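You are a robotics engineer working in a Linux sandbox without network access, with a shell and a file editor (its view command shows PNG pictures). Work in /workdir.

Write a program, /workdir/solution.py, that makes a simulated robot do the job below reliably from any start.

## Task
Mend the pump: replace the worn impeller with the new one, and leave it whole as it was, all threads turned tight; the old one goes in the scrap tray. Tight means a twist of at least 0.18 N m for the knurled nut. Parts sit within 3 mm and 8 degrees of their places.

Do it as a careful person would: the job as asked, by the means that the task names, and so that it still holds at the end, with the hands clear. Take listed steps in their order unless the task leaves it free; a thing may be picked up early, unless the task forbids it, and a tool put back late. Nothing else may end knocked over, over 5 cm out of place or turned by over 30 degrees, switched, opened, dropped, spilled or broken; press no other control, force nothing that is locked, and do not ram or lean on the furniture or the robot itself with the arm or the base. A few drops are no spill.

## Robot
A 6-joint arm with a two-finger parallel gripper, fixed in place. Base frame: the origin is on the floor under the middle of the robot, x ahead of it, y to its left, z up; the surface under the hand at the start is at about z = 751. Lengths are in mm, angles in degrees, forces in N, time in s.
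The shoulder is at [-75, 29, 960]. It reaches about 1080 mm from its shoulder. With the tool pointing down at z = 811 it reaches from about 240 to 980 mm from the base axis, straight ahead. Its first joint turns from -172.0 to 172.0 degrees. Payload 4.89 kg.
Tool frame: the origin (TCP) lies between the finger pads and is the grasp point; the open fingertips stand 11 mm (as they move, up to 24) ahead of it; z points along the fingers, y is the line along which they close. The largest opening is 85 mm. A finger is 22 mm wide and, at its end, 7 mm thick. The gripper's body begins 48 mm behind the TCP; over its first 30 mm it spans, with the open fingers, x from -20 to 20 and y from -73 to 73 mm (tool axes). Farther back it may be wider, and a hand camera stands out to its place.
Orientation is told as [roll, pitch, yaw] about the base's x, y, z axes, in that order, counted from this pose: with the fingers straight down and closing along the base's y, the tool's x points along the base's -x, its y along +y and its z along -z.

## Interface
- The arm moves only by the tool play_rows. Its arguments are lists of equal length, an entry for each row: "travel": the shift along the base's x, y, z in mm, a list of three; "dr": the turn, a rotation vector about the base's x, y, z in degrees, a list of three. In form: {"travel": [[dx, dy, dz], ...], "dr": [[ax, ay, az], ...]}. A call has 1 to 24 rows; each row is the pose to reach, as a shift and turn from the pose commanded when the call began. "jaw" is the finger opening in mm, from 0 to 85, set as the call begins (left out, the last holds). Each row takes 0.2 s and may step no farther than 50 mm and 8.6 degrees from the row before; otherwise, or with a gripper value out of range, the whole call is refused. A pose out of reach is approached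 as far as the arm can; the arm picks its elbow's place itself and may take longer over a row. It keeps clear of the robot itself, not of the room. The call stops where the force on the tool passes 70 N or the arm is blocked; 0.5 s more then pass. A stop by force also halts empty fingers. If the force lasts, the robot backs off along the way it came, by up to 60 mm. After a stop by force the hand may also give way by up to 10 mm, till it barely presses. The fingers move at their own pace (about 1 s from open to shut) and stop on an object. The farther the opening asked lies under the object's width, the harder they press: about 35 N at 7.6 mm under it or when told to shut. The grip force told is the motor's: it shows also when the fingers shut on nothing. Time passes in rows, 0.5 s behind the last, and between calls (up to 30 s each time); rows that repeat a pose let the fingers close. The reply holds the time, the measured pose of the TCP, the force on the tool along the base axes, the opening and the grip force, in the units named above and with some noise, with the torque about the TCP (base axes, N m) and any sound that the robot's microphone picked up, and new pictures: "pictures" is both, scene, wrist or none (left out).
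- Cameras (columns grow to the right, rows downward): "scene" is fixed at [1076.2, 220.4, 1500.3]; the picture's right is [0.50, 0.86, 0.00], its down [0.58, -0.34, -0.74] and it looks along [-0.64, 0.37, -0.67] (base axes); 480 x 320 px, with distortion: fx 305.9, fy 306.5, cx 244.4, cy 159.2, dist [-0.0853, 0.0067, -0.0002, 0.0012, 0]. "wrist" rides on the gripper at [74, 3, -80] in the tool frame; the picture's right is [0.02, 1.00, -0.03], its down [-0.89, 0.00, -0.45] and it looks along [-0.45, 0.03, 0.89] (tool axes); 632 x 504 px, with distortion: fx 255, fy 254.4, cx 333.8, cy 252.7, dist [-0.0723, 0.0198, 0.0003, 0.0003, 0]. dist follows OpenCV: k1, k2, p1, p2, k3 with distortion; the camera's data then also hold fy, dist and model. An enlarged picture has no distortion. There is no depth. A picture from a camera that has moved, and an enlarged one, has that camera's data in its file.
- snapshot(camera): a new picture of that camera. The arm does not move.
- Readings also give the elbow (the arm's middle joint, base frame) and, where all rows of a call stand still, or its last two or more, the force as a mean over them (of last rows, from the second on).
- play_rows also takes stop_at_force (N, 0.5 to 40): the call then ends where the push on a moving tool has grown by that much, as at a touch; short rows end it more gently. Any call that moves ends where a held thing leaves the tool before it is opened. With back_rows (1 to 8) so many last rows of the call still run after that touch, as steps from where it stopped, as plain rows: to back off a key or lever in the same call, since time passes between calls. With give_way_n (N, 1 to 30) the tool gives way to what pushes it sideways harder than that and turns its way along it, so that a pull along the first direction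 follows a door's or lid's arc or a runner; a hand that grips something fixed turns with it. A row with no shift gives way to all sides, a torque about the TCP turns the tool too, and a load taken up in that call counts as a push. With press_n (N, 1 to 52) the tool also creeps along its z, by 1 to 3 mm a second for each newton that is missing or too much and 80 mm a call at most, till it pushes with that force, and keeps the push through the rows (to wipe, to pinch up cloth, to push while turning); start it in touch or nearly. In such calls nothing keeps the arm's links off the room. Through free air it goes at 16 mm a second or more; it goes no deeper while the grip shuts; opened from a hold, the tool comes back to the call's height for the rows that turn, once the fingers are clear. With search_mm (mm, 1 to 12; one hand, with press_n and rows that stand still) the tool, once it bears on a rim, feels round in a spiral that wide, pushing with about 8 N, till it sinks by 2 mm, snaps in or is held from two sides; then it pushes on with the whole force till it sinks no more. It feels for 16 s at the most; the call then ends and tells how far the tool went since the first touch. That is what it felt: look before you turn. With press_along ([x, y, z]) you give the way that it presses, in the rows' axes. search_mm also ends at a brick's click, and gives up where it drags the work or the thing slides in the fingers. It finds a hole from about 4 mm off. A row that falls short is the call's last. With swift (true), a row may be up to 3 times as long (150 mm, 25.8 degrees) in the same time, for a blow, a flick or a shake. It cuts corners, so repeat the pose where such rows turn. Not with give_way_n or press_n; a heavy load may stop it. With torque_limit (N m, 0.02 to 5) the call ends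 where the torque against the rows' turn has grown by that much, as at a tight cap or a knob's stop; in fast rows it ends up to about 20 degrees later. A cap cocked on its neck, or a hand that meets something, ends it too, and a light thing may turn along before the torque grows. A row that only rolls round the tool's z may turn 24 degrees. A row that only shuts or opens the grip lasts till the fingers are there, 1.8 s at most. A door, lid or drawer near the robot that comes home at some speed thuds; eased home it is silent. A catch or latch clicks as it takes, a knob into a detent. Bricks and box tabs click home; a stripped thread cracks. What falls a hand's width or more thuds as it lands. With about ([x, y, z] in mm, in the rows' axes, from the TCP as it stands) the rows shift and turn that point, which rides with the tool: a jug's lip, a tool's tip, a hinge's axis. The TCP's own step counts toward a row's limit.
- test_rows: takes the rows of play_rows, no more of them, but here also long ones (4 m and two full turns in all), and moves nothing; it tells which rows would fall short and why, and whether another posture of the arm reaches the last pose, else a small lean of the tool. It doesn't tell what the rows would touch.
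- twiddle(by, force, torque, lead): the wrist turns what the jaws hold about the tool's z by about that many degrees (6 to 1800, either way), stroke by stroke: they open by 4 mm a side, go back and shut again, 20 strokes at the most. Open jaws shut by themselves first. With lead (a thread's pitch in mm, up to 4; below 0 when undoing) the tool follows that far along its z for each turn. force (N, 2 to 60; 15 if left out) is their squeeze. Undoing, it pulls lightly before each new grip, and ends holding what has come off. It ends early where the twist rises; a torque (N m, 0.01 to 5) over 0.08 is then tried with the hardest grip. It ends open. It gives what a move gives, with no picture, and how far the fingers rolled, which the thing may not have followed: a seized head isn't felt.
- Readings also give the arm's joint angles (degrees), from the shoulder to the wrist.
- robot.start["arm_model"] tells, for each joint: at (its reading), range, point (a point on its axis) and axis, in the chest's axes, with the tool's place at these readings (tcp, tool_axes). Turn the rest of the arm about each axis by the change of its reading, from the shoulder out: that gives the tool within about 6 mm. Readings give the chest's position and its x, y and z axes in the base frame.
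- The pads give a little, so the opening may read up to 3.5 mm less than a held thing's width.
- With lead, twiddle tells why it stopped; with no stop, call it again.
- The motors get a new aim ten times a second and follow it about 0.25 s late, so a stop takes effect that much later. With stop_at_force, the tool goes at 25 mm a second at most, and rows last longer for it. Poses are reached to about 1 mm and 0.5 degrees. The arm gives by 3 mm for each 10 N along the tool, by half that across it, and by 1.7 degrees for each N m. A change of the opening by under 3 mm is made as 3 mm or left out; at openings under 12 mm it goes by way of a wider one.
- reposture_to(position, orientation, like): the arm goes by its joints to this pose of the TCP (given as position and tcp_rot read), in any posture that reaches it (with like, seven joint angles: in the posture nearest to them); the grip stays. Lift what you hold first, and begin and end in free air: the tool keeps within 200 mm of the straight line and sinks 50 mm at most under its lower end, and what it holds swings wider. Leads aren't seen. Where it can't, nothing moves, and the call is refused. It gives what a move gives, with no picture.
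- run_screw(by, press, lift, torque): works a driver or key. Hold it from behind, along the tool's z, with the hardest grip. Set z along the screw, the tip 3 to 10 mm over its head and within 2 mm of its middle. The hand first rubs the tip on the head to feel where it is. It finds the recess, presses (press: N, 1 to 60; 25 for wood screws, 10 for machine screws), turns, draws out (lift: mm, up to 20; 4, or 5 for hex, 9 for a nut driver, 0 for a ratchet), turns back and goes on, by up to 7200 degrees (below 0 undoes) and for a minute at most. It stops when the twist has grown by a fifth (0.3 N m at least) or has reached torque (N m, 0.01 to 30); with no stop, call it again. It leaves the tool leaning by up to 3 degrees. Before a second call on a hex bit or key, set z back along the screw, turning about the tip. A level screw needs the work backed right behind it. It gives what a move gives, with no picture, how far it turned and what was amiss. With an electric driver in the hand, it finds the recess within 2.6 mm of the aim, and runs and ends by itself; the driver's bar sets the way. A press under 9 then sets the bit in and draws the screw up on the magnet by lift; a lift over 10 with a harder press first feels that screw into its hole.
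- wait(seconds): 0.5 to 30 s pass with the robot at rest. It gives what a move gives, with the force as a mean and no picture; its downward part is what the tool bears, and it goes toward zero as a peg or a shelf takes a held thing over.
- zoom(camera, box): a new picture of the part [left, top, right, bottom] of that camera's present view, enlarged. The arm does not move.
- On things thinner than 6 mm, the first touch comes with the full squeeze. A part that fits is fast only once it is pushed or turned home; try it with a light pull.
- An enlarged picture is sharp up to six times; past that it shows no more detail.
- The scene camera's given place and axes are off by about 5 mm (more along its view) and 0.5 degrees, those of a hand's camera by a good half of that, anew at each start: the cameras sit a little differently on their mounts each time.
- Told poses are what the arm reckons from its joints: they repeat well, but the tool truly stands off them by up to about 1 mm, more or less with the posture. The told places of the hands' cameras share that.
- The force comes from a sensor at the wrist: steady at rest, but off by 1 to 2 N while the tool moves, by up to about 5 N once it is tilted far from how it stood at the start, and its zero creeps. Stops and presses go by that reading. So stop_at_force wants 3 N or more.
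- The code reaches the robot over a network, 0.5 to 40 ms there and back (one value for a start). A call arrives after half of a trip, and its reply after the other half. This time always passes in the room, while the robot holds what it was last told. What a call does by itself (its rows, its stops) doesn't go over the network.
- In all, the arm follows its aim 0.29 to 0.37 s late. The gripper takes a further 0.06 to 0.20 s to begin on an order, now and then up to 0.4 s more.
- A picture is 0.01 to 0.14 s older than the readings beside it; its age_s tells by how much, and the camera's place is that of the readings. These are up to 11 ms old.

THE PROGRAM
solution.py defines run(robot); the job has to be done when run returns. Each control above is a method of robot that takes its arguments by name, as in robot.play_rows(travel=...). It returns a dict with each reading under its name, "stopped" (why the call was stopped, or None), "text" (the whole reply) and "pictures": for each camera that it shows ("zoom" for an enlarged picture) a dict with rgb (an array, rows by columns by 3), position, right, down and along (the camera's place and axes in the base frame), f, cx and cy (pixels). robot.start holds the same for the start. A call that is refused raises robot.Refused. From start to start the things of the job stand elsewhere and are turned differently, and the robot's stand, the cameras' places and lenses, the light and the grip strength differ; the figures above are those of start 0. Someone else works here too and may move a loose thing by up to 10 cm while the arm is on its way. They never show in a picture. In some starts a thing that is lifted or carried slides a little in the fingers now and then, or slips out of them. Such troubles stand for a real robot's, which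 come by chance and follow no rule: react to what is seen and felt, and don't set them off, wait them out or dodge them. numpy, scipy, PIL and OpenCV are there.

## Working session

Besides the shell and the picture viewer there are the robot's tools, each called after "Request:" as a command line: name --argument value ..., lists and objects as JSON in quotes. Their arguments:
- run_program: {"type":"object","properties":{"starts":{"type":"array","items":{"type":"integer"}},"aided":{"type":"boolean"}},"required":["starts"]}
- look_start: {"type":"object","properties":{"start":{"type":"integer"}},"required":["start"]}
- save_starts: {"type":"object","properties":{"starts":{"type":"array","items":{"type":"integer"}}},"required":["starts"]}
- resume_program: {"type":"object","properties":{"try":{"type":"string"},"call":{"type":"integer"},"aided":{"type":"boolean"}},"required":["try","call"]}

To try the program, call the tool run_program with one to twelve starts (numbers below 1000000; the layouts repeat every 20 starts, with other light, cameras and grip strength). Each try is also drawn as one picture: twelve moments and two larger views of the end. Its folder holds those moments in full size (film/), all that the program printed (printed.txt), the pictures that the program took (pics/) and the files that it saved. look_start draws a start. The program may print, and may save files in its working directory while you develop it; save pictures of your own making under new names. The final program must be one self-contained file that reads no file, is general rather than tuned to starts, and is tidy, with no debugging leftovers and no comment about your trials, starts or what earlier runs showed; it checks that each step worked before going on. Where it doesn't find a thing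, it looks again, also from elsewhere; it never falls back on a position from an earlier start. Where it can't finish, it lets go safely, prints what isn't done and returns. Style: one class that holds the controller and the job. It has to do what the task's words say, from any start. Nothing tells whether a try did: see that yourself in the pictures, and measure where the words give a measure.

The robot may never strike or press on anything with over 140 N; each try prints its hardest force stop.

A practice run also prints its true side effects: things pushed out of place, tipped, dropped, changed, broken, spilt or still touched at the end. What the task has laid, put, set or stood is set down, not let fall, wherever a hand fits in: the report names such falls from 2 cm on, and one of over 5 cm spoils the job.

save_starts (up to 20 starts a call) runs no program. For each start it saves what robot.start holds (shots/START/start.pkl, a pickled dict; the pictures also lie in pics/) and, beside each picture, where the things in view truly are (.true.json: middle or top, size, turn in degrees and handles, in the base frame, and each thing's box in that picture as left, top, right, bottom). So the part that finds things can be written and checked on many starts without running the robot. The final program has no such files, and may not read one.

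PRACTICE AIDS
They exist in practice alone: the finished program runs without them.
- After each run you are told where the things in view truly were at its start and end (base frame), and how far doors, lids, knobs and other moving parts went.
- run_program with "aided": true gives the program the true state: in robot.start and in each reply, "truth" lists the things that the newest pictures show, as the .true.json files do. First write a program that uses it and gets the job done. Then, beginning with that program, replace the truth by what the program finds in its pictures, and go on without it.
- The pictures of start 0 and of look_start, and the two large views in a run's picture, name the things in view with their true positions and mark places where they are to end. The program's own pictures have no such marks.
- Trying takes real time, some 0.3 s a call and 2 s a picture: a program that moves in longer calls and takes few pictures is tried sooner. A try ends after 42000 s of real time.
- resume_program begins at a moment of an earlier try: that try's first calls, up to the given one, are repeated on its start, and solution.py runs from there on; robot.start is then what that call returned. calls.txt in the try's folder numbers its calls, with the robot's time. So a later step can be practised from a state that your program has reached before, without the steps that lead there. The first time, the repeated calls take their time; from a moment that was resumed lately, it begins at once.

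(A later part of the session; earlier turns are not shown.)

```bash
cd /workdir && sed -n 481,980p src/40_job.py
```

```text
                *[(0, 0, KNOB_RADIUS, 0, KNOB_TOP)] * closed]
        leaflet = [(0, 450, 310 - 0.6 * height, -HOUSING_HEIGHT, height - 60) for height in range(0, 250, 50)]
        things = [(*self.on_pump((x, y, 0))[:2], radius * self.scale, *self.pump[2, 3] + np.multiply(ends, self.scale))
                  for x, y, radius, *ends in pump + leaflet]
        things += [(*middle_of(part, part.pose)[:2], part.radius, *heights_of(part, part.pose)) for part in self.parts
                   if part is not but and part.pose is not None and (part.kind == "nut" or not part.on_pump)]
        if self.tray is not None:
            things += [(x, y, 5, self.table, z) for i in range(4)
                       for x, y, z in line(self.tray.corners[i - 1], self.tray.corners[i], 8)[0]]
        return np.array(things)

    def free_spot(self, part):
        """Looks for bare table near the pump, on the robot's side, with room for a part and the hand."""
        centre = np.append(self.pump[:2, 3], self.table)
        inward = -heading(bearing(centre - self.arm.shoulder))
        self.hover(centre + 100 * inward, self.clear_height() + 70)
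        step = 4
        points = level_map(centre, 420, step)
        distance = level_distance(points, centre)
        near_side = (points - centre) @ inward > 0.25 * distance
        clutter = clutter_map(self.look(), points, near_side & (distance > 130) & (distance < 280))
        for x, y, radius, *_ in self.obstacles(part):
            clutter[level_distance(points, (x, y)) < radius + 5] = 3
        handy = near_side & (distance > 170) & (distance < 320) & (points[..., 0] > self.arm.shoulder[0] - 30)

        def best(radius):
            cost = np.abs(distance - 190) / 1000 + 10 * ~handy
            for room, weight in ((max(radius + 15, 45), 4), (max(radius + 35, 65), 0.5)):
                disc = cv2.getStructuringElement(cv2.MORPH_ELLIPSE, (2 * int(room / step) + 1,) * 2)
                cost += weight * cv2.filter2D(clutter, -1, disc / disc.sum())
            return points[np.unravel_index(cost.argmin(), cost.shape)]

        if part is not self.cover and self.cover.on_pump and self.worn.on_pump:
            clutter[level_distance(points, best(self.cover.radius)) < self.cover.radius] = 3
        return best(part.radius)

    # ------------------------------------------------------------ handling

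    def awkwardness(self, tool, gap, obstacles):
        """How badly a pose of the tool, and the way to it, suit the arm's range and the things around."""
        hand, floor = hand_points(gap), self.table + BOARD_THICKNESS
        near = obstacles[level_distance(obstacles, tool[:3, 3]) - obstacles[:, 2] < 200]
        way = [tool, backed(tool, 35), shifted(backed(tool, 35), 60 * UP)]
        points = np.concatenate([apply(pose, hand) for pose in way])[:, None]
        rooms = np.max([level_distance(points, near) - near[:, 2], near[:, 3] - points[..., 2],
                        points[..., 2] - near[:, 4]], 0).min(0)
        crowding = 0.4 * np.clip(25 - rooms.min(initial=25), 0, 21) ** 2 + 150 * np.maximum(3 - rooms, 0).sum()
        low = (max(floor + 3 - apply(tool, hand[hand[:, 2] < -45])[:, 2].min(), 0)
               + max(floor + 75 - self.forearm_end(tool)[2], 0))
        short = max(-self.spare_reach(tool), -self.spare_reach(way[1]), 0)
        turn = abs(self.wrist_angle_at(tool))
        return crowding + 200 * (low + short) + 5 * max(-self.spare_room(tool), 0) + 0.1 * turn + 1000 * (turn > 150)

    def choose_grip(self, part):
        """The grip (yaw, lean, roll, aside) that is squarest to a part, of those that the arm has room for."""
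        obstacles = self.obstacles(part)
        obstacles = obstacles[(obstacles[:, 4] > heights_of(part, part.pose)[0] + 3) & (not part.on_pump)]
        if part.kind == "nut" and part.astray:
            options = [*product(part.grip_yaws, range(-176, 181, 4), [0], (0, -6, 6)),
                       *product(part.grip_yaws, [0], (-90, 90), (0, -6, 6))]
        else:
            options = product(part.grip_yaws, range(-92, 93, 4), [0], [0])
        best, least = None, np.inf
        for yaw, lean, roll, aside in sorted(options, key=lambda option: np.abs(option[1:]).sum()):
            tool = grip_on(part, part.pose, yaw, lean, roll, aside)
            across, _, along = apply(np.linalg.inv(tool) @ part.pose, part.pinch * UP)
            cost = (4 * abs(lean) + 4 * max(LEANS[0] - lean, lean - LEANS[-1], 0) + 10 * abs(roll) + 15 * abs(aside)
                    + 150 * (max(along + 2 - fingertip(part.width), 0) + max(abs(across) - 8, 0))
                    + 400 * sum(np.trace(tool[:3, :3].T @ failed) > 2.75 for failed in part.failed_grips))
            if cost < least and tool[2, 2] < -0.5:
                cost += self.awkwardness(tool, part.width + 16, obstacles)
                if cost < least:
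                    best, least = (yaw, lean, roll, aside), cost
        if least > 5000:
            raise RuntimeError(f"the {part.name} lies so that the fingers cannot get at it")
        return best

    def grasp(self, part):
        """Sets the fingers round a part, looking again on the way, and shuts them."""
        part.pose = levelled(part.pose, 3)
        grip = self.choose_grip(part)
        goal = grip_on(part, part.pose, *grip)
        self.set_jaw(part.width + 16)
        if part.astray:
            part.failed_grips.append(goal[:3, :3])
            self.travel(self.aloft(backed(goal, 35)))
            self.approach(backed(goal, 35), part)
        else:
            self.travel(backed(goal, 35))
        tumbled = tilt_of(part.pose) > 30
        pose = self.sight(part, part.pose, 4 if tumbled else 8, rises=np.linspace(-3, 3, 5), keep_range=tumbled)
        if pose is None:
            raise lost(part, "is no longer where it was seen")
        turn = bearing(part.pose[:3, 0] @ pose[:3, :3])
        part.pose = levelled(pose, 3)
        goal = grip_on(part, part.pose, grip[0] + 45 * round(turn / 45), *grip[1:])
        self.settle(backed(goal, part.top - part.pinch + part.depth + 4))
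        self.approach(goal, part)
        self.settle(goal)
        self.shut_on(part)
        part.failed_grips.clear()
        self.hold(part)

    def approach(self, goal, part):
        if self.feel_to(goal, step=4.5) and np.linalg.norm(self.tool[:3, 3] - goal[:3, 3]) > 2.5:
            self.move(backed(self.tool, 20), step=10)
            raise lost(part, "was not reached, for the hand met something")

    def shut_on(self, part):
        self.rest(jaw=0)
        if not 0.5 * part.width < self.reading["finger_gap"] < part.width + 4:
            self.set_jaw(part.width + 16)
            raise lost(part, "is not between the fingers")

    def hold(self, part):
        self.held, self.in_hand = part, np.linalg.inv(self.tool) @ part.pose

    def pick_up(self, part):
        """Takes a part that lies loose, on the pump or off it."""
        self.grasp(part)
        bottom = heights_of(part, part.pose)[0]
        if bottom > self.table + 80:
            goal = shifted(self.tool, max(self.on_pump(STUD_TOP * UP)[2] + 6 - bottom, 10) * UP)
        else:
            goal = backed(self.tool, 30)
        part.on_pump = False
        if self.feel_to(goal, step=2.5 if bottom > self.table + 80 else 5, force=12):
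            self.release()
            if level_distance(part.pose[:3, 3], self.home_of(part)[:3, 3]) < 3 and tilt_of(part.pose) < 5:
                part.on_pump, part.astray = True, False
            raise RuntimeError(f"the {part.name} sticks")

    def check_hold(self):
        """Measures how the held part sits in the fingers."""
        part = self.held
        pose = self.sight(part, part.pose, radius=5, rises=range(-10, 5, 2))
        if pose is None:
            raise lost(part, "is not to be seen in the fingers")
        part.pose = pose
        self.hold(part)

    def release(self):
        part, self.held = self.held, None
        self.rest(jaw=float(part.width + 14))

    def carrying_pose(self, target, yaws=(0,)):
        """The tool's pose that brings the held part to a target, turned by the handiest of some yaws."""
        poses = [target @ upright((0, 0, 0), yaw) @ np.linalg.inv(self.in_hand) for yaw in yaws]
        return min(poses, key=lambda pose: abs(self.wrist_angle_at(pose)))

    def resting_pose(self, spot, yaw, lean):
        """The tool's pose, at about this yaw and lean, when the held part or the fingers touch down at a spot."""
        part = self.held
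        pose = levelled(pointing_down(spot, yaw, lean) @ self.in_hand, 3 if part.astray else 10)
        pose = shifted(pose, spot - (*middle_of(part, pose)[:2], heights_of(part, pose)[0]))
        return above(spot[2], pose @ np.linalg.inv(self.in_hand), part.width)

    def set_down(self, spot, lowest):
        """Lowers the held part, as upright as may be, until it rests at spot or, failing that, as low as lowest."""
        part, obstacles = self.held, self.obstacles(self.held)
        lean = min(LEANS, key=lambda lean: tilt_of(pointing_down(spot, 0, lean) @ self.in_hand) + 0.2 * abs(lean))
        yaw = min(range(0, 360, 15),
                  key=lambda yaw: self.awkwardness(self.resting_pose(spot, yaw, lean), part.width + 14, obstacles))
        self.travel(shifted(self.resting_pose(spot, yaw, lean), 50 * UP))
        if not part.astray:
            self.check_hold()
        goal = self.resting_pose(spot, yaw, lean)
        self.settle(shifted(goal, 48 * UP))
        touched = self.feel_to(shifted(goal, 8 * UP), step=5)
        if not (touched or self.feel_to(shifted(goal, (lowest - spot[2] - 12) * UP))):
            raise RuntimeError(f"there is nothing under the {part.name}")
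        if self.tool[2, 3] > goal[2, 3] + (14 if part.astray else 4):
            raise RuntimeError(f"something is in the way under the {part.name}")
        self.release()
        self.move(backed(self.tool, 35), step=10)
        pose = self.sight(part, part.pose) if tilt_of(part.pose) < 12 else None
        part.astray = pose is None or tilt_of(pose) > 12
        if not part.astray:
            part.pose = pose

    def park(self, spot=None):
        self.set_down(self.free_spot(self.held) if spot is None else spot, self.table)

    def retrieve(self, part):
        """Sees to it that a stray part stands upright, clear of the pump; one that lies is turned up in stages."""
        for _ in range(6):
            if self.held is not part:
                part.pose = self.search(part)
                if tilt_of(part.pose) < 8 and level_distance(part.pose[:3, 3], self.pump[:3, 3]) > 160:
                    part.astray = False
                    return
                self.pick_up(part)
            self.park()
            if not part.astray:
                return
        raise RuntimeError(f"the {part.name} does not come to stand upright")

    def fetch(self, part):
        """Ends with a loose part held squarely; one that is held askew is set down and taken again."""
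        for _ in range(3):
            if part.astray:
                self.retrieve(part)
            if self.held is not part:
                self.pick_up(part)
            self.check_hold()
            pinch = apply(self.in_hand, part.pinch * UP)
            if tilt_of(self.in_hand) > 173 and abs(pinch[0]) < 5 and pinch[2] < fingertip(part.width) - 1:
                return
            self.park()
        raise RuntimeError(f"the {part.name} does not sit squarely in the fingers")

    def bring_over_home(self, part, height, yaws=(0,)):
        self.sight_pump()
        self.fetch(part)
        self.travel(shifted(self.carrying_pose(self.home_of(part), yaws), height * UP))

    def line_up(self, target, height, yaws=(0,)):
        """Brings the held part exactly to a height over a target. Returns the tool's pose at the target."""
        self.check_hold()
        goal = self.carrying_pose(target, yaws)
        self.settle(shifted(goal, height * UP), within=0.45)
        return goal

    # ------------------------------------------------------------ threads

    def nut_grip(self, nut, wrist_angle=0):
        """The tool's pose at a nut on its stud; the higher the nut sits, the deeper it is taken."""
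        home = shifted(self.home_of(nut), -0.3 * nut.lift * UP)
        return grip_on(nut, home, self.outward_yaw(home[:3, 3]) - wrist_angle)

    def reach_for_nut(self, nut):
        """Sets the open fingers round a nut on its stud."""
        self.sight_pump()
        goal = self.nut_grip(nut)
        self.set_jaw(nut.width + 13)
        self.travel(backed(goal, 28))
        self.approach(goal, nut)

    def regrip_nut(self, nut, wrist_angle):
        """Opens, swings the wrist back and shuts on the nut again."""
        self.set_jaw(nut.width + 12)
        if abs(wrist_angle - self.wrist_angle) > 3:
            self.roll(wrist_angle - self.wrist_angle)
        self.settle(self.nut_grip(nut, wrist_angle))
        self.shut_on(nut)

    def turn_nut(self, nut, angle, **options):
        """Turns the gripped nut, following its thread. Tells whether its twist stopped the turn."""
        before = self.wrist_angle
        stopped = self.roll(angle, angle / 360 * THREAD_PITCH * self.scale, **options)
        turns = (self.wrist_angle - before) / 360
        nut.lift = float(np.clip(nut.lift - turns * THREAD_PITCH, 0, max(THREAD_LENGTH, nut.lift)))
        return stopped

    def comes_free(self):
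        """Pulls lightly on the gripped nut and tells whether it follows."""
        start = self.tool
        if not self.feel_to(shifted(start, 5 * UP), step=1.0, force=4):
            return self.tool[2, 3] > start[2, 3] + 3.5
        return False

    def unscrew(self, nut):
        """Ends with the nut held, free of its thread."""
        self.reach_for_nut(nut)
        self.regrip_nut(nut, 0)
        self.turn_nut(nut, -30, step=6)
        for _ in range(12):
            nut.pose = self.home_of(nut)
            self.in_hand = np.linalg.inv(self.tool) @ nut.pose
            if nut.lift >= THREAD_LENGTH and self.comes_free():
                self.held, nut.on_pump = nut, False
                return
            self.turn_nut(nut, -WRIST_SWING - self.wrist_angle)
            self.regrip_nut(nut, WRIST_SWING)
            self.turn_nut(nut, -self.wrist_angle)
        raise RuntimeError(f"the {nut.name} does not come off")

    def put_on_stud(self, nut):
        nut.lift = THREAD_LENGTH
        free, yaws = (STUD_TOP - PLATE - THREAD_LENGTH) * self.scale, range(0, 360, 5)
        self.bring_over_home(nut, free + 24, yaws)
        stud = upright(self.on_pump(nut.stud))
        view = self.look(stud[:3, 3] + 12 * UP, 20)
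        seen, share = best_fit(view, stud_model(self.scale, view.camera[:3, 3] - stud[:3, 3]), stud, 1.5,
                               (1, 1, 0.01, 0.01, 0.01, 0.01), step=0.5)
        home = shifted(self.home_of(nut), (seen[:3, 3] - stud[:3, 3]) * (share > FOUND))
        self.lower_onto(self.line_up(home, free + 5, yaws), free)
        nut.on_pump, nut.lift = True, nut.lift + (nut.pose[2, 3] - home[2, 3]) / self.scale
        self.release()

    def lower_onto(self, goal, length):
        """Lowers the held part over a pin of this length, feeling round for it if the part lands on top."""
        part = self.held

        def went_down():
            self.check_hold()
            return part.pose[2, 3] < self.home_of(part)[2, 3] + length / 2

        if not self.feel_to(shifted(goal, -10 * UP), step=1.5):
            raise RuntimeError(f"the {part.name} met nothing at its place")
        if not went_down():
            self.rest(12, press_n=8, search_mm=3, press_along=[0, 0, -1])
            if not went_down():
                raise RuntimeError(f"the {part.name} does not go down into its place")

    def run_down(self, nut):
        """Turns a nut that sits on its stud down to its seat, slowly over the last turn."""
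        for stroke in range(14):
            self.regrip_nut(nut, -WRIST_SWING)
            push = {} if stroke else {"press_n": 4}
            quick = min((nut.lift - 1.0) / THREAD_PITCH * 360, 2 * WRIST_SWING)
            stopped = quick > 20 and self.turn_nut(nut, quick, torque_limit=0.1, **push)
            if not stopped and self.wrist_angle < WRIST_SWING - 20:
                stopped = self.turn_nut(nut, WRIST_SWING - self.wrist_angle, step=7, torque_limit=0.1)
            if stopped and self.twist_up(nut, SNUG):
                return
        raise RuntimeError(f"the {nut.name} does not come to its seat")

    def twist_up(self, nut, twist):
        """Turns a nut on in small steps until it resists with this twist. Tells whether it does."""
        self.regrip_nut(nut, min(self.wrist_angle, WRIST_SWING - 60))
        zero = []
        for _ in range(3):
            self.rest()
            zero.append(self.reading["ft_torque"][2])
        twists = [0.0]
        for _ in range(25):
            self.roll(2)
            twists.append(self.reading["ft_torque"][2] - np.mean(zero))
            if np.mean(twists[-2:]) >= twist:
                return True
        return False

    def leave_nut(self, nut):
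        self.set_jaw(nut.width + 14)
        self.rise(25)

    # ------------------------------------------------------------ steps

    def take_off(self, part):
        """Takes a nut or the cover off the pump and lays it on the table."""
        if part.on_pump:
            spot = self.free_spot(part)
            if part.kind == "nut":
                self.unscrew(part)
            else:
                self.sight_pump()
                self.pick_up(part)
            self.park(spot)
        elif self.held is part:
            self.park()

    def pull_worn_impeller(self):
        worn = self.worn
        self.sight_pump()
        pose = self.sight(worn, self.home_of(worn), radius=3, rises=range(0, 16, 3), any_yaw=True)
        if pose is None:
            worn.on_pump = self.seat is None
            raise lost(worn, "is not to be seen in the pump")
        worn.pose = pose
        if self.seat is None:
            seat = np.linalg.inv(self.pump) @ pose
            self.seat = upright(seat[2, 3] * UP, bearing(seat[:3, 0]))
        self.grasp(worn)
        self.rise((STUD_TOP - SHAFT_FOOT) * self.scale + 8, step=3)
        worn.on_pump = False

    def scrap_worn_impeller(self):
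        if self.worn.on_pump:
            self.pull_worn_impeller()
        elif self.held is not self.worn:
            self.fetch(self.worn)
        self.find_tray()
        self.set_down(self.tray.middle + (TRAY_FLOOR - TRAY_RIM) * UP, self.table + TRAY_FLOOR)
        self.find_tray()
        if self.worn.astray or level_distance(self.worn.pose[:3, 3], self.tray.middle) > 0.3 * self.tray.width:
            raise RuntimeError("the worn impeller is not in the tray")

    def fit_new_impeller(self):
        new = self.new
        if new.on_pump:
            self.grasp(new)
        else:
            self.bring_over_home(new, (STUD_TOP - SHAFT_FOOT) * self.scale + 12, range(0, 360, 90))
            goal = self.line_up(self.home_of(new), SHAFT_LENGTH * self.scale + 5, range(0, 360, 90))
            self.feel_to(shifted(goal, -3 * UP), step=1.5)
            if self.tool[2, 3] - goal[2, 3] > (SHAFT_LENGTH - 3) * self.scale:
                raise RuntimeError("the new impeller does not go onto the shaft")
            new.on_pump = True
        for force in (20, 35, 48):
            self.rest(12, press_n=force, press_along=[0, 0, -1])
            pose = self.sight(new, self.home_of(new), radius=2, rises=range(0, 20, 2))
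            if force > 20 and pose is not None and pose[2, 3] < self.home_of(new)[2, 3] + 0.7:
                break
        self.rest(10, press_n=3, press_along=[0, 0, -1])
        self.release()
        self.rise(40)
        self.sight_pump()
        self.check_home(new)

    def check_home(self, part):
        home = self.home_of(part)
        pose = self.sight(part, home, radius=4, rises=range(0, 22, 3))
        if pose is None:
            part.on_pump = False
            raise lost(part, "is not to be seen in its place")
        part.pose, error = pose, np.linalg.inv(home) @ pose
        turned = wrapped(bearing(error[:3, 0]), part.period)
        if np.linalg.norm(error[:3, 3]) > 1.8 or tilt_of(error) > 4 or abs(turned) > 6:
            raise lost(part, "is not home")

    def refit_cover(self):
        studs = STUD_TOP * self.scale
        self.bring_over_home(self.cover, studs + 14)
        self.lower_onto(self.line_up(self.pump, studs + 5), studs)
        self.release()
        self.rise(40)
        self.check_home(self.cover)
        self.cover.on_pump = True

    def screw_on(self, nut):
        if nut.on_pump:
            self.reach_for_nut(nut)
        else:
            self.put_on_stud(nut)
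        self.run_down(nut)
        self.leave_nut(nut)
        if nut.lift > 2.2:
            self.unscrew(nut)
            raise RuntimeError(f"the {nut.name} jammed above its seat")
        nut.lift = 0.0

    def tighten(self, nut):
        self.reach_for_nut(nut)
        tight = self.twist_up(nut, TIGHT)
        self.leave_nut(nut)
        if not tight:
            raise RuntimeError(f"the {nut.name} is not tight")

    # ------------------------------------------------------------ the whole

    def plan(self):
        """The steps in their order, each with the words for it."""
        def for_nuts(words, action):
            return [(f"{words} nut {i + 1}", lambda i=i: action(self.nuts[i])) for i in range(len(STUDS))]

        return [("find the pump", self.survey),
                ("find the new impeller and the tray", self.find_tray),
                *for_nuts("take off", self.take_off),
                ("take off the cover", lambda: self.take_off(self.cover)),
                ("put the worn impeller in the tray", self.scrap_worn_impeller),
                ("fit the new impeller", self.fit_new_impeller),
                ("put the cover back", self.refit_cover),
                *for_nuts("screw on", self.screw_on),
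                *for_nuts("tighten", self.tighten)]

    def attempt(self, words, action, tries=12):
        for _ in range(tries):
            try:
                for part in self.parts:
                    if part.astray:
                        self.retrieve(part)
                action()
                return True
            except (RuntimeError, self.robot.Refused) as trouble:
                print(f"{words}: {trouble}")
                self.back_off()
            except LookupError as trouble:
                print(f"{words}: {trouble}")
                break
        return False

    def back_off(self):
        """Gets the hand clear, letting go first of anything that is fast on the pump."""
        try:
            if self.held and self.held.on_pump:
                self.release()
            elif not self.held and self.reading["gripper_force"] > 5:
                self.set_jaw(self.reading["finger_gap"] + 14)
            self.rise(max(self.clear_height() - self.tool[2, 3], 0))
        except (RuntimeError, self.robot.Refused) as trouble:
            print(f"backing off: {trouble}")

    def run(self):
        steps = self.plan()
        while steps and self.attempt(*steps[0]):
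            steps.pop(0)
        if self.held:
            self.attempt("let go", lambda: self.held and self.park())
        self.back_off()
        print("Not done: " + "; ".join(words for words, _ in steps) if steps else "The pump is mended.")


def run(robot):
    PumpRepair(robot).run()
```

```bash
cd /workdir && cat dev/build.sh dev/wrap.py dev/inject.py dev/ed.py dev/ev.sh dev/replay.py
```

```text
#!/bin/bash
# build.sh final | dev [extra files]
cd /workdir; cat src/*.py > solution.py
if [ "$1" != final ]; then shift; cat dev/wrap.py "$@" >> solution.py; fi
python3 -m py_compile solution.py && wc -l solution.py


# ======== development wrapper ========
import pickle as _pk, time as _tm, traceback as _tb
np.set_printoptions(precision=2, suppress=True, linewidth=200)
_LOG = []
def _log(*a): _LOG.append(' '.join(str(x) for x in a))
def _ps(p): return 'None' if p is None else '%s yaw %.1f tilt %.1f' % (p[:3,3], bearing(p[:3,0]), tilt_of(p))
class _Rec:
    def __init__(s, r): s._r = r; s.start = r.start; s.Refused = r.Refused; s.calls = []; s.truth = None; s.npic = 0
    def __getattr__(s, name):
        def call(**kw):
            try: rep = getattr(s._r, name)(**kw)
            except s.Refused as e:
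                _log('   REFUSED', name, e); s.calls.append((name, kw, str(e))); raise
            if rep.get('t', 0) > 3200: raise TimeoutError('dev cap')
            slim = dict(rep); slim['pictures'] = {k: {a: b for a, b in v.items() if a != 'rgb'} for k, v in (rep.get('pictures') or {}).items()}
            s.calls.append((name, kw, slim))
            if slim['pictures']: s.truth = rep.get('truth'); s.npic += 1; _log('  c%d' % len(s.calls), name, 'pic', s.npic, kw.get('box', ''))
            else:
                extra = [l for l in rep['text'].split('\n') if not l.startswith(('t:', 'position', 'tcp_rot', 'contact_f', 'ft_t', 'finger_gap', 'gripper_f', 'joint', 'elbow', 'chest', 'mean force', 'truth'))]
                _log('  c%d' % len(s.calls), 't', rep['t'], len(kw.get('travel', [])), np.round(kw['travel'][-1], 1), np.round(kw['dr'][-1], 1), {k: v for k, v in kw.items() if k not in ('travel', 'dr')} or '', '->', rep['position'], rep['tcp_rot'], 'j', rep['joint angles'][-1], 'F', rep['contact_force'], 'Tz', rep['ft_torque'][2], 'gap', rep['finger_gap'], rep['gripper_force'], ' | '.join(e[:150] for e in extra))
            return rep
        return call
def _hook(job, rec):
    def wrap(name, after=None):
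        f = getattr(job, name, None)
        if f is None: return
        def g(*a, **k):
            _log('>', name, *[getattr(x, 'name', x if isinstance(x, (str, float, int)) else '') for x in a])
            try: r = f(*a, **k)
            except RuntimeError as e:
                _log('!', name, e); raise
            if after: _log('<', name, after(r, *a))
            return r
        setattr(job, name, g)
    def truth(part, pose):
        if pose is None or not rec.truth: return ''
        c = apply(pose, part.top/2*UP); key = {'nut': 'nut', 'cover': 'cover'}.get(part.kind, part.name)
        T = [t for t in rec.truth if key in t['name']]
        if not T: return ''
        t = min(T, key=lambda t: np.linalg.norm(c-t['centre'])); tc = np.array(t['centre'])
        if part.kind == 'cover': tc = tc - 9.6*job.scale*heading(t['yaw']+90)
        return 'ERR %s yaw %.1f tilt %s' % (c-tc, wrapped(bearing(pose[:3,0])-t['yaw'], part.period or 1e-9), t['tilt'])
    wrap('sight', lambda r, part, *a: '%s %s %s' % (part.name, _ps(r), truth(part, r)))
    wrap('survey', lambda r: 'mount %s scale %.4f pump %s table %.1f' % (job.mount_error, job.scale, _ps(job.pump), job.table))
    wrap('sight_pump', lambda r: '%s lifts %s' % (_ps(job.pump), np.array([n.lift for n in job.nuts])))
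    wrap('find_tray', lambda r: (job.tray.middle, job.tray.width)); wrap('free_spot', lambda r, p: r); wrap('comes_free', lambda r: r); wrap('twist_up', lambda r, *a: r)
    wrap('check_hold', lambda r: 'in_hand %s' % _ps(job.in_hand)); wrap('choose_grip', lambda r, p: r); wrap('likely_places', lambda r, p, c: '%s %s' % (c, r))
    wrap('identify', lambda r, part, *a: '%s %s %s' % (part.name, _ps(r), truth(part, r)))
    for n in 'attempt find grasp set_down fetch line_up unscrew put_on_stud lower_onto run_down check_home back_off search retrieve pick_up'.split(): wrap(n)
    global best_fit, fit_from_afar
    fa = fit_from_afar
    def fit_from_afar(*a):
        r = fa(*a); _log('    afar', _ps(r[0]), round(r[1])); return r
    bf = best_fit
    def best_fit(view, model, guess, *a, **k):
        t = _tm.process_time(); r = bf(view, model, guess, *a, **k); _log('    fit pic', rec.npic, 'n', len(model.points), _ps(r[0]), 'share %.2f' % r[1], '%.1fs' % (_tm.process_time()-t))
        rec.fits.append(dict(pic=rec.npic, model=model, guess=guess, pose=r[0], share=r[1], camera=view.camera, tool=view.tool, gap=view.gap, screens=view.screens, a=a, k=k, truth=rec.truth)); return r
def run(robot):
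    rec = _Rec(robot); rec.fits = []; job = PumpRepair(rec); _hook(job, rec)
    try: _main(job, rec)
    except Exception: print(_tb.format_exc()[-900:])
    finally:
        _pk.dump(dict(start=robot.start, calls=rec.calls, fits=rec.fits), open('rec.pkl', 'wb')); open('log.txt', 'w').write('\n'.join(_LOG)+'\n')
def _main(job, rec): job.run()

_DROPS = 3
def _main(job, rec):
    rng = np.random.default_rng(int(abs(rec.start['position'][0] * 10 + rec.start['pictures']['wrist']['cx'] * 100)))
    pool = [('first nut', 'take'), ('second nut', 'take'), ('third nut', 'take'), ('first nut', 'screw'), ('second nut', 'screw'), ('third nut', 'screw')]
    big = [('cover', 'take'), ('cover', 'put the cover'), ('worn impeller', 'put'), ('new impeller', 'fit')]
    plan = [pool[i] for i in rng.permutation(6)[:_DROPS]] + [big[i] for i in rng.permutation(4)[:2]]
    plan = {k: rng.uniform(0, 1) for k in plan}; state = dict(step='', far=False)
    att = job.attempt
    def attempt(words, *a): state.update(step=words, far=False); return att(words, *a)
    job.attempt = attempt
    real = rec.__getattr__('play_rows')
    def play_rows(**kw):
        p = job.held
        key = p and next((k for k in plan if k[0] == p.name and state['step'].startswith(k[1])), None)
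        if key and not p.on_pump and set(kw) == {'travel', 'dr'}:
            T, D = np.array(kw['travel']), np.array(kw['dr']); home = job.home_of(p)[:3, 3]
            d = level_distance(p.pose[:3, 3] + T, home); inbound = key[1] in ('screw', 'fit', 'put the cover')
            at = max(plan[key] - 0.4, 0.01) * (110 if p.kind == 'nut' else 90)
            hit = np.flatnonzero(d < at + 3 if inbound else d > at)
            if len(hit) and len(T) > 2:
                k = hit[0]; del plan[key]
                if k: real(travel=T[:k].tolist(), dr=D[:k].tolist())
                o = T[k - 1] if k else 0
                rep = real(travel=(T[k:k + 2] - o).tolist(), dr=[[0, 0, 0]] * len(T[k:k + 2]), jaw=float(p.width + 20))
                _log('INJECT', key, round(at)); print('DROP', key, round(at))
                return {**rep, 'stopped': 'the held thing left the tool'}
        return real(**kw)
    rec.play_rows = play_rows
    job.run()
import re
def sub(path, old, new):
    s=open(path).read(); assert s.count(old)==1, (path, old[:60], s.count(old)); open(path,'w').write(s.replace(old,new))
def _rep(path, pattern, new):
    s=open(path).read(); m=re.search(pattern, s, re.S|re.M); assert m, pattern
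    tail=m.group(0)[len(m.group(0).rstrip('\n')):]
    open(path,'w').write(s[:m.start()]+(new.strip('\n')+tail if new else '')+s[m.end():])
def method(name, new, path='/workdir/src/40_job.py'): _rep(path, r'^(    @\w+\n)?    def %s\(.*?(?=^    (def |@|# ---)|^\S|\Z)'%name, new)
def func(path, name, new): _rep(path, r'^def %s\(.*?(?=^\S|\Z)'%name, new)
G,M,V,J=['/workdir/src/'+n for n in ('10_geometry.py','20_models.py','30_vision.py','40_job.py')]
#!/bin/bash
# ev.sh run start [from-pattern] [n]
grep -n -E "^(INJECT|> attempt|< identify|< choose_grip|< sight |< check_hold|! |< free_spot)|stopped in|out of reach|sound" /workdir/runs/$1_start$2/log.txt | sed -E 's/ +/ /g; s/; the commanded pose is now the measured one//; s/ Tz [-0-9.]+//' | sed -n "/${3:-INJECT}/,\$p" | head -${4:-40} | cut -c1-${5:-230}
exec(open('/workdir/dev/lib.py').read())
import re, os
class Run:
    def __init__(s, d):
        s.d = d; r = pickle.load(open(d + '/rec.pkl', 'rb')); s.calls, s.start = r['calls'], r['start']; s.L = open(d + '/log.txt').read().split('\n')
        l = next(l for l in s.L if l.startswith('< survey')); v = lambda t: np.array(t.split(), float)
        m = re.search(r'mount \[(.*?)\] scale ([\d.]+) pump \[(.*?)\] yaw (\S+) .*table (\S+)', l)
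        s.mount, s.scale, s.pump, s.table = v(m[1]), float(m[2]), upright(v(m[3]), float(m[4])), float(m[5])
        s.files = sorted([f for f in glob.glob(d + '/pics/*.png') if not f.split('/')[-1].startswith('000_')], key=lambda f: int(f.split('/')[-1].split('_')[0]))
        s.piccalls = [i for i, c in enumerate(s.calls) if isinstance(c[2], dict) and c[2]['pictures']]
    def view(s, n):
        i = s.piccalls[n - 1]; pic = dict(list(s.calls[i][2]['pictures'].values())[0]); pic['rgb'] = np.array(Image.open(s.files[n - 1]).convert('RGB'))
        r = next((c[2] for c in s.calls[i::-1] if isinstance(c[2], dict) and 'tcp_rot' in c[2]), s.start)
        v = remounted(make_view(pic, frame(Rotation.from_euler('xyz', r['tcp_rot'], degrees=True).as_matrix() @ FINGERS_DOWN, r['position']), r['finger_gap']), s.mount)
        v.truth = s.calls[i][2].get('truth') or []; v.name = '%s #%d' % (s.d[-7:], n); return v
    def events(s, word):
        n = 0
        for l in s.L:
            m = re.match(r'  c\d+ \w+ pic (\d+)', l)
            if m: n = int(m[1])
            if l.startswith('< ' + word): yield n, l
```

```bash
cd /workdir && cat dev/lib.py dev/t7.py dev/t4.py dev/mkset.py; dev/ev.sh 018 41 INJECT 60 200 | tail -45
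```

```text
import glob, pickle, sys, time
from PIL import Image
for _f in sorted(glob.glob('/workdir/src/*.py')): exec(compile(open(_f).read(), _f, 'exec'))
np.set_printoptions(precision=2, suppress=True, linewidth=200)
def load(path):
    d = pickle.load(open(path, 'rb'))
    tool = frame(Rotation.from_euler('xyz', d['rot'], degrees=True).as_matrix() @ FINGERS_DOWN, d['pos'])
    v = make_view(d['pic'], tool, d['gap']); v.truth = d.get('truth'); v.name = path
    return v
def tru(v, name): return [t for t in v.truth if t['name'] == name]
def draw(view, items, gain=1.0):
    im = np.clip(255*(view.rgb/255)**(1/gain), 0, 255).astype(np.uint8).copy()
    for model, pose in items:
        vis = visible(view, model, pose)
        for p, ok in zip(project(view, apply(pose, model.points)), vis):
            if np.abs(p).max() < 5000 and ok: cv2.circle(im, tuple(np.round(p*8).astype(int)), 9, (0,255,0), -1, cv2.LINE_AA, 3)
    cv2.putText(im, getattr(view,'name','')[-34:], (3,14), 0, 0.5, (255,255,0), 1)
    return im
def sheet(ims, cols=3, w=632, out='/workdir/pics/m.png'):
    ims = [cv2.resize(i, (w, int(i.shape[0]*w/i.shape[1])), interpolation=cv2.INTER_AREA) for i in ims]; h = max(i.shape[0] for i in ims)
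    M = np.zeros((h*((len(ims)+cols-1)//cols), w*cols, 3), np.uint8)
    for k, i in enumerate(ims): M[k//cols*h:k//cols*h+i.shape[0], k%cols*w:k%cols*w+w] = i
    Image.fromarray(M).save(out)
def corr(view, c):
    m = np.linalg.inv(view.tool) @ view.camera
    return SimpleNamespace(**{**vars(view), 'camera': view.tool @ nudged(m, c)})
def ortho(view, pose, z, half, ppm):
    g = (np.arange(int(2*half*ppm))+0.5)/ppm-half; X, Y = np.meshgrid(g, -g)
    uv = project(view, apply(pose, np.stack([X, Y, np.full(X.shape, z)], -1)))
    return sample(view.rgb, uv[...,0], uv[...,1]).astype(np.uint8)
def cal0(s):
    C = pickle.load(open('/workdir/dev/cal.pkl','rb')); c = C[s][:6].copy(); c[2] = C[s][8]; return c
SC = {0:1.002,3:1.130,7:1.134,8:1.091,9:1.079,11:.981,12:1.023,17:1.004}
exec(open('/workdir/dev/replay.py').read())
from multiprocessing import Pool
cv2.setNumThreads(1)
S=[]; RR={}
for d in sorted(glob.glob('/workdir/runs/%s_start*'%sys.argv[1])):
    try: R=RR[d]=Run(d)
    except StopIteration: continue
    n=0; seen=[]
    for l in R.L:
        m=re.match(r'  c\d+ \w+ pic (\d+)',l)
        if m: n=int(m[1])
        if l.startswith('INJECT') or l.startswith('> set_down'): seen=[]
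        if l.startswith('> search'): name=l[9:].strip()
        if l.startswith(('< glimpses','< likely_places')):
            c=np.array(re.search(r'\[(.*?)\]',l)[1].split(),float)
            if any(np.linalg.norm(c-s)<5 for s in seen): continue
            seen.append(c); key='nut' if 'nut' in name else name
            T=[t for t in R.calls[R.piccalls[n-1]][2].get('truth') or [] if key in t['name']]
            if any(level_distance(t['centre'],c)<125 and abs(t['centre'][2]-c[2])<45 for t in T) or len(seen)<3: S.append(dict(run=d,n=n,c=c,T=T,kind=name.split()[-1]))
def one(o):
    R=RR[o['run']]; view=R.view(o['n']); part=make_part('n',o['kind'],R.scale); step=np.sqrt(part.radius)/2.8; t0=time.process_time()
    places=disc_grid(o['c'],110,step)
    G=glimpses(view,part,places,step); ev=np.array([g[0] for g in G]); px=project(view,np.array([g[1] for g in G])); used=np.zeros(len(ev),bool); out=[]
    for t in o['T']:
        c=np.array(t['centre']); e=view.camera[:3,3]; hit=e+(c-e)*(o['c'][2]-e[2])/(c[2]-e[2])
        near=np.linalg.norm(px-project(view,c),axis=1)/pixels_per_mm(view,c)<part.radius*(0.8 if o['kind']=='nut' else .4); used|=np.linalg.norm(px-project(view,c),axis=1)/pixels_per_mm(view,c)<part.radius*1.3
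        if level_distance(hit,o['c'])<108 and abs(c[2]-o['c'][2])<45:
            u=np.round(project(view,c)).astype(int); im=np.pad(draw(view,[],1.2),((60,60),(60,60),(0,0)))[max(u[1],0):u[1]+120,max(u[0],0):u[0]+120].copy()
            out.append((ev[near].max(initial=-9),view.name,o['kind'],t['tilt'],round(c[2]-o['c'][2]),im))
    return out,ev[~used].max(initial=-9),time.process_time()-t0,o['kind']
with Pool(2) as P: res=P.map(one,S)
A=sorted([a for r in res for a in r[0]],key=lambda a:a[0])
print(len(S),len(A),np.round([a[0] for a in A])); print('neg',np.sort([round(r[1]) for r in res])[::-1][:50],np.mean([r[2] for r in res]))
for a in A[:16]: print(round(a[0]),*a[1:5])
sheet([a[5] for a in A[:16]],8,200)
exec(open('/workdir/dev/replay.py').read())
from multiprocessing import Pool
cv2.setNumThreads(1)
S=[o for k in sys.argv[1:] for o in pickle.load(open('/workdir/dev/set%s.pkl'%k,'rb'))]; RR={d:Run(d) for d in {o['run'] for o in S}}
def one(o):
    R=RR[o['run']]; views=[R.view(n) for n in o['pics']]; part=make_part('n',o.get('kind','nut'),R.scale); middle=o['mid']
    step=np.sqrt(part.radius)/1.8; t0=time.process_time()
    places=disc_grid(middle,4*step,step,np.arange(-24,25,1.5*step))
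    poses=likely_poses(views,part.outline,all_attitudes(15,part.steepest),places,step,8,part.top/2*UP)
    fits=sorted((fit_from_afar(views,part.outline,p) for p in poses),key=lambda f:-f[1]); q=fits[0][0]; t=o['t']
    s='%s %s %s %s %.1fs'%(views[0].name[5:],part.kind,'true %d err %s'%(t['tilt'],np.round(middle_of(part,q)-t['centre'],1)) if t else 'NEG',' '.join('%.0f:%d'%(tilt_of(f[0]),f[1]) for f in fits[:5]),time.process_time()-t0)
    return s,fits[0][1]
with Pool(2) as P: res=P.map(one,S)
for o,(s,sh) in zip(S,res):
    if o['t'] or o.get('kind','nut')!='nut': print(s)
print('neg',np.sort([r[1] for o,r in zip(S,res) if not o['t']])[::-1][:25])
exec(open('/workdir/dev/replay.py').read())
def aim(vs):
    A=np.zeros((3,3)); b=np.zeros(3)
    for v in vs:
        d=unit(v.camera[:3,:3]@np.append((np.array(v.rgb.shape[1::-1])/2-v.centre)/v.focal,1)); P=np.eye(3)-np.outer(d,d); A+=P; b+=P@v.camera[:3,3]
    return np.linalg.solve(A+1e-9*np.eye(3),b)
out=[]
for d in sorted(glob.glob('/workdir/runs/%s_start*'%sys.argv[1])):
    try: R=Run(d)
    except StopIteration: continue
    n=0; seen=[]; queue=[]; neg=0
    for l in R.L:
        m=re.match(r'  c\d+ \w+ pic (\d+)',l)
        if m: n=int(m[1])
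        if l.startswith('INJECT'): seen=[]
        if l.startswith(('< glimpses','< likely_places')): queue=[np.array(x.split(','),float) for x in re.findall(r'array\(\[(.*?)\]\)',l)]
        if l.startswith('< identify'):
            mid=queue.pop(0)
            kind=next(k for k in ('nut','cover','impeller') if k in l); key=kind if kind!='impeller' else l.split()[2]+' impeller'
            if any(np.linalg.norm(mid-s)<12 for s in seen): continue
            seen.append(mid); T=[t for k in range(n-3,n+1) for t in R.calls[R.piccalls[k-1]][2].get('truth') or [] if key in t['name']]
            t=min(T,key=lambda t:np.linalg.norm(mid-t['centre']),default=None)
            if t and np.linalg.norm((mid-t['centre'])*(1,1,.4))>(14 if kind=='nut' else 25): t=None
            if t is None:
                neg+=1
                if neg>8 and kind=='nut': continue
            out.append(dict(kind=kind,run=d,pics=list(range(n-3,n+1)),mid=mid,t=t,got='None' not in l))
pickle.dump(out,open('/workdir/dev/set%s.pkl'%sys.argv[1],'wb')); print(len(out),sum(o['t'] is not None for o in out))
426:< sight third nut [619.84 240.9 800.47] yaw -15.6 tilt 0.0 ERR [-1.16 0.91 -0.01] yaw 0.0 tilt 0
427:< check_hold in_hand [ 0.4 0.34 26.53] yaw -149.4 tilt 179.8
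431: c290 t 484.7 10 [ 0.3 -0.2 -19.8] [ 0. 0. -0.] {'stop_at_force': 5} -> [621.8, 241.2, 779.0] [0.0, 0.2, 15.0] j -4.4 F [-1.0, 0.8, 0.4] gap 25.2 35.6 stopped in row 7: the force on the tool chang
438:< sight third nut [621.28 241.36 752.58] yaw -15.6 tilt 0.1 ERR [-0.74 0.37 0.1 ] yaw -0.0 tilt 0
439:> attempt take off the cover 
444:< free_spot [501.25 312.99 752.83]
454:< choose_grip (30, 0, 0, 0)
461:< sight cover [528.64 501.35 876.97] yaw -14.0 tilt 0.1 ERR [-0.92 0.21 -1.04] yaw -0.0 tilt 0
473:< sight cover [500.19 313.19 803.77] yaw -15.5 tilt 0.3 ERR [-1.25 0.03 -0.25] yaw -0.5 tilt 0
474:< check_hold in_hand [-0.11 0.26 29.93] yaw -149.8 tilt 179.7
477: c314 t 515.3 11 [ -0.4 0.8 -20.4] [ 0.1 -0.3 -0.2] {'stop_at_force': 5} -> [501.9, 312.3, 782.5] [0.3, 0.1, 14.6] j 6.1 F [-0.8, 0.7, 0.0] gap 43.7 34.6 stopped in row 7: the force on the tool ch
484:< sight cover [502.26 312.51 752.48] yaw -15.6 tilt 0.2 ERR [-0.96 0.29 -0.53] yaw 0.4 tilt 0
485:> attempt put the worn impeller in the tray 
495:< sight worn impeller [529.12 501.53 858.95] yaw -14.1 tilt 0.2 ERR [-0.93 0.54 -0.96] yaw -0.1 tilt 0
498:< choose_grip (45, 0, 0, 0)
505:< sight worn impeller [528.89 501.39 858.91] yaw -14.1 tilt 0.3 ERR [-1.2 0.39 -1. ] yaw -0.1 tilt 0
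514:INJECT ('worn impeller', 'put') 34
515:! find_tray the worn impeller slipped out of the fingers
550:< sight worn impeller [503.08 524.05 879.51] yaw 170.2 tilt 8.3 ERR [-0.39 0.64 -0.55] yaw 0.2 tilt 8
551:< identify worn impeller [503.08 524.05 879.51] yaw -9.8 tilt 8.3 ERR [-0.39 0.64 -0.55] yaw 0.2 tilt 8
555:< choose_grip (45, 0, 0, 0)
563:< sight worn impeller [502.48 523.72 879.63] yaw -9.8 tilt 8.2 ERR [-0.99 0.28 -0.43] yaw 0.2 tilt 8
572:< free_spot [224.98 597.5 752.83]
576: c366 t 582.7 11 [ -0.1 -0.1 -20.1] [-0.2 0.1 -0. ] {'stop_at_force': 5} -> [225.5, 598.0, 789.6] [-0.2, -0.5, 60.0] j 2.1 F [-0.3, 0.6, 0.5] gap 22.4 35.6 stopped in row 8: the force on the tool 
583:< sight worn impeller [225.39 597.71 751.74] yaw 15.5 tilt 0.2 ERR [-0.66 -0.3 -1.17] yaw -0.5 tilt 0
588:< choose_grip (45, 0, 0, 0)
594:< sight worn impeller [225.22 597.85 751.5 ] yaw 15.5 tilt 0.2 ERR [-0.84 -0.15 -1.4 ] yaw -0.5 tilt 0
604:< sight worn impeller [224.85 597.37 780.99] yaw 15.5 tilt 0.4 ERR [-1.23 0.29 -0.91] yaw -0.5 tilt 0
605:< check_hold in_hand [ 0.47 0.36 36.71] yaw -135.0 tilt 179.6
618:< sight worn impeller [368.44 522.26 815.5 ] yaw -30.3 tilt 0.3 ERR [-0.47 0.24 -1.41] yaw -0.3 tilt 1
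619:< check_hold in_hand [ 0.12 0.24 36.71] yaw -134.9 tilt 179.9
622: c388 t 606.4 15 [ 0.9 0. -28.8] [-0. 0.2 -0.3] {'stop_at_force': 5} -> [368.4, 521.6, 801.1] [0.0, -0.1, 15.3] j 31.4 F [-0.4, 0.9, 0.5] gap 22.4 35.8 stopped in row 7: the force on the tool chan
629:< sight worn impeller [368.1 521.39 764.45] yaw -29.6 tilt 0.2 ERR [-0.93 -0.57 -1.46] yaw 0.4 tilt 0
635:> attempt fit the new impeller 
647:< choose_grip (0, 0, 0, 0)
654:< sight new impeller [742.75 427.3 760.93] yaw 8.4 tilt 0.3 ERR [-1.29 0.36 -0.98] yaw -0.6 tilt 0
664:< sight new impeller [743.1 427.18 790.85] yaw 8.5 tilt 0.3 ERR [-0.96 0.24 -1.06] yaw -0.5 tilt 0
665:< check_hold in_hand [-0.76 -0.06 36.64] yaw -179.8 tilt 179.3
668:INJECT ('new impeller', 'fit') 1
703:< sight new impeller [529.18 501.66 876.9 ] yaw 72.7 tilt 7.3 ERR [-0.02 0.01 0.86] yaw -0.3 tilt 7
704:< identify new impeller [529.18 501.66 876.9 ] yaw 72.7 tilt 7.3 ERR [-0.02 0.01 0.86] yaw -0.3 tilt 7
708:< choose_grip (45, 0, 0, 0)
716:< sight new impeller [528.78 501.26 876.02] yaw 72.6 tilt 7.6 ERR [-0.37 -0.48 -0.02] yaw -0.4 tilt 7
725:< free_spot [224.8 597.45 752.83]
730: c445 t 683.7 11 [ 0.1 -0.6 -20.1] [-0.2 0. -0.3] {'stop_at_force': 5} -> [225.6, 596.8, 789.2] [0.1, -0.1, 60.3] j 1.6 F [-0.4, 1.3, -0.2] gap 22.4 36.1 stopped in row 7: the force on the tool ch
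```

```bash
cd /workdir && cat runs/018_start41/printed.txt | cut -c1-200; grep -n -E "^(INJECT|> attempt|< identify|< choose_grip|< likely|! grasp|< sight .*nut)|afar" runs/018_start41/log.txt | sed -E 's/ +/ /g' | awk '/INJECT.*screw/{f=1} f' | awk '/afar/{ if (n++<2) print; next } {n=0; print}' | head -70 | cut -c1-220
```

```text
DROP ('second nut', 'take') 1
take off nut 2: the second nut slipped out of the fingers
DROP ('worn impeller', 'put') 34
put the worn impeller in the tray: the worn impeller slipped out of the fingers
DROP ('new impeller', 'fit') 1
fit the new impeller: the new impeller slipped out of the fingers
DROP ('second nut', 'screw') 1
screw on nut 2: the second nut slipped out of the fingers
screw on nut 2: the second nut is not between the fingers
screw on nut 2: the second nut was not reached, for the hand met something
screw on nut 2: the second nut was not reached, for the hand met something
n rows],
       ~~~~~~~~~^^^^^^^^^^^^^^^^^^^^^^^^^^^^^^^^^^^^^^^^^^^^^^
                 [rotation_vector(row[:3, :3] @ origin[:3, :3].T) for row in rows], **options):
                 ^^^^^^^^^^^^^^^^^^^^^^^^^^^^^^^^^^^^^^^^^^^^^^^^^^^^^^^^^^^^^^^^^^^^^^^^^^^^^
  File "solution.py", line 760, in play
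    self.reading = self.robot.play_rows(travel=np.asarray(shifts, float).tolist(),
                   ~~~~~~~~~~~~~~~~~~~~^^^^^^^^^^^^^^^^^^^^^^^^^^^^^^^^^^^^^^^^^^^
                                        dr=np.asarray(turns, float).tolist(), **options)
                                        ^^^^^^^^^^^^^^^^^^^^^^^^^^^^^^^^^^^^^^^^^^^^^^^^
  File "solution.py", line 1730, in play_rows
    return real(**kw)
  File "solution.py", line 1652, in call
    if rep.get('t', 0) > 3200: raise TimeoutError('dev cap')
                               ^^^^^^^^^^^^^^^^^^^^^^^^^^^^^
TimeoutError: dev cap

989:INJECT ('second nut', 'screw') 1
1000:< likely_places [530.74 501.52 896.36] []
1005:< likely_places [469.47 484.38 770.35] []
1010:< likely_places [469.47 334.38 770.35] [array([483.64, 436.97, 780.76])]
1024: afar [473.07 437.88 772.52] yaw 90.2 tilt 90.1 69
1025: afar [490.04 423.74 772.32] yaw -103.1 tilt 90.3 45
1032:< identify second nut [473. 437.81 772.39] yaw -142.4 tilt 90.1 ERR [ 0.52 0.33 -1.63] yaw 0.0 tilt 90
1036:< choose_grip (240, 80, 0, 0)
1045:< sight second nut [472.2 438.22 773.58] yaw -159.3 tilt 90.4 ERR [-0.27 0.74 -0.47] yaw -0.0 tilt 90
1050:! grasp the second nut is not between the fingers
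1062:< likely_places [530.74 501.52 896.36] []
1067:< likely_places [472.2 438.22 770.35] []
1072:< likely_places [472.2 288.22 770.35] []
1077:< likely_places [322.2 438.22 770.35] [array([306.23, 503.07, 768.55]), array([390.65, 508.75, 773.32])]
1091: afar [292.85 501.57 765.85] yaw -17.6 tilt 59.9 10
1092: afar [301.69 510.39 760.05] yaw -110.3 tilt 50.1 2
1099:< identify second nut None 
1113: afar [403.8 506.72 764.85] yaw -135.6 tilt 50.9 -2
1114: afar [402.07 513.59 750.47] yaw -146.5 tilt 42.2 1
1121:< identify second nut None 
1126:< likely_places [472.2 588.22 770.35] [array([447.73, 672.13, 777.45])]
1140: afar [434.96 670.81 766.65] yaw 9.2 tilt 35.8 3
1141: afar [444.12 669.45 775.49] yaw 1.2 tilt 3.3 3
1148:< identify second nut None 
1153:< likely_places [622.2 438.22 770.35] []
1158:< likely_places [322.2 288.22 770.35] []
1163:< likely_places [322.2 588.22 770.35] [array([371.86, 522.95, 770.6 ]), array([342.93, 584.81, 769.05])]
1177: afar [369.03 518.63 796.07] yaw -34.5 tilt 160.4 10
1178: afar [371.36 523.07 793.93] yaw 178.3 tilt 179.6 10
1185:< identify second nut None 
1199: afar [336.02 587.43 776.25] yaw -3.6 tilt 84.9 14
1200: afar [335.75 586.66 776.11] yaw -24.2 tilt 85.1 14
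1207:< identify second nut None 
1212:< likely_places [622.2 288.22 770.35] []
1217:< likely_places [622.2 588.22 770.35] [array([610.86, 697.74, 767.03])]
1231: afar [617.18 711.66 791.15] yaw 105.0 tilt 105.1 -3
1232: afar [619.35 691.14 786.59] yaw 100.4 tilt 71.7 -3
1239:< identify second nut None 
1244:< likely_places [472.2 138.22 770.35] []
1249:< likely_places [172.2 438.22 770.35] []
1254:< likely_places [472.2 738.22 770.35] [array([520. , 793.97, 771.15]), array([416.59, 829.72, 775.7 ])]
1268: afar [523.72 800.37 782.78] yaw -101.9 tilt 23.0 -1
1269: afar [504.36 797.91 796.87] yaw -52.8 tilt 29.9 2
1276:< identify second nut None 
1290: afar [416.63 833.03 775.96] yaw 99.0 tilt 58.6 -11
1291: afar [413.81 835.96 756.99] yaw -106.2 tilt 47.4 -5
1298:< identify second nut None 
1303:< likely_places [772.2 438.22 770.35] [array([752.59, 411.59, 771.16])]
1317: afar [756.96 408.71 748.13] yaw 98.1 tilt 65.0 4
1318: afar [753.15 421.17 752.51] yaw 37.1 tilt 64.9 4
1325:< identify second nut None 
1330:< likely_places [622.2 138.22 770.35] []
1335:< likely_places [172.2 288.22 770.35] []
1340:< likely_places [772.2 288.22 770.35] []
1345:< likely_places [172.2 588.22 770.35] []
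1350:< likely_places [772.2 588.22 770.35] []
1355:< likely_places [322.2 738.22 770.35] [array([375.19, 782.15, 770.59]), array([306.41, 808.4 , 767.61]), array([270.99, 816.1 , 767.29])]
1369: afar [382.8 783.1 734.49] yaw 37.0 tilt 76.2 -9
1370: afar [388.29 785.29 730.22] yaw 53.0 tilt 73.7 -7
1377:< identify second nut None 
1391: afar [304.01 805.13 761.12] yaw -30.3 tilt 41.7 -1
1392: afar [305.42 807.9 751.65] yaw -7.5 tilt 40.2 -2
1399:< identify second nut None 
1413: afar [280.98 808.13 779.03] yaw 47.3 tilt 5.6 -3
1414: afar [287.43 812.6 768.86] yaw -76.3 tilt 94.1 -7
1421:< identify second nut None 
1426:< likely_places [622.2 738.22 770.35] [array([517.21, 744.87, 770.96]), array([583.19, 836.35, 774.27]), array([553.11, 743.48, 770.74])]
1440: afar [525.34 751.44 766.42] yaw -153.3 tilt 57.1 -6
1441: afar [519.72 756.11 788.35] yaw -162.3 tilt 63.4 -3
1448:< identify second nut None 
```

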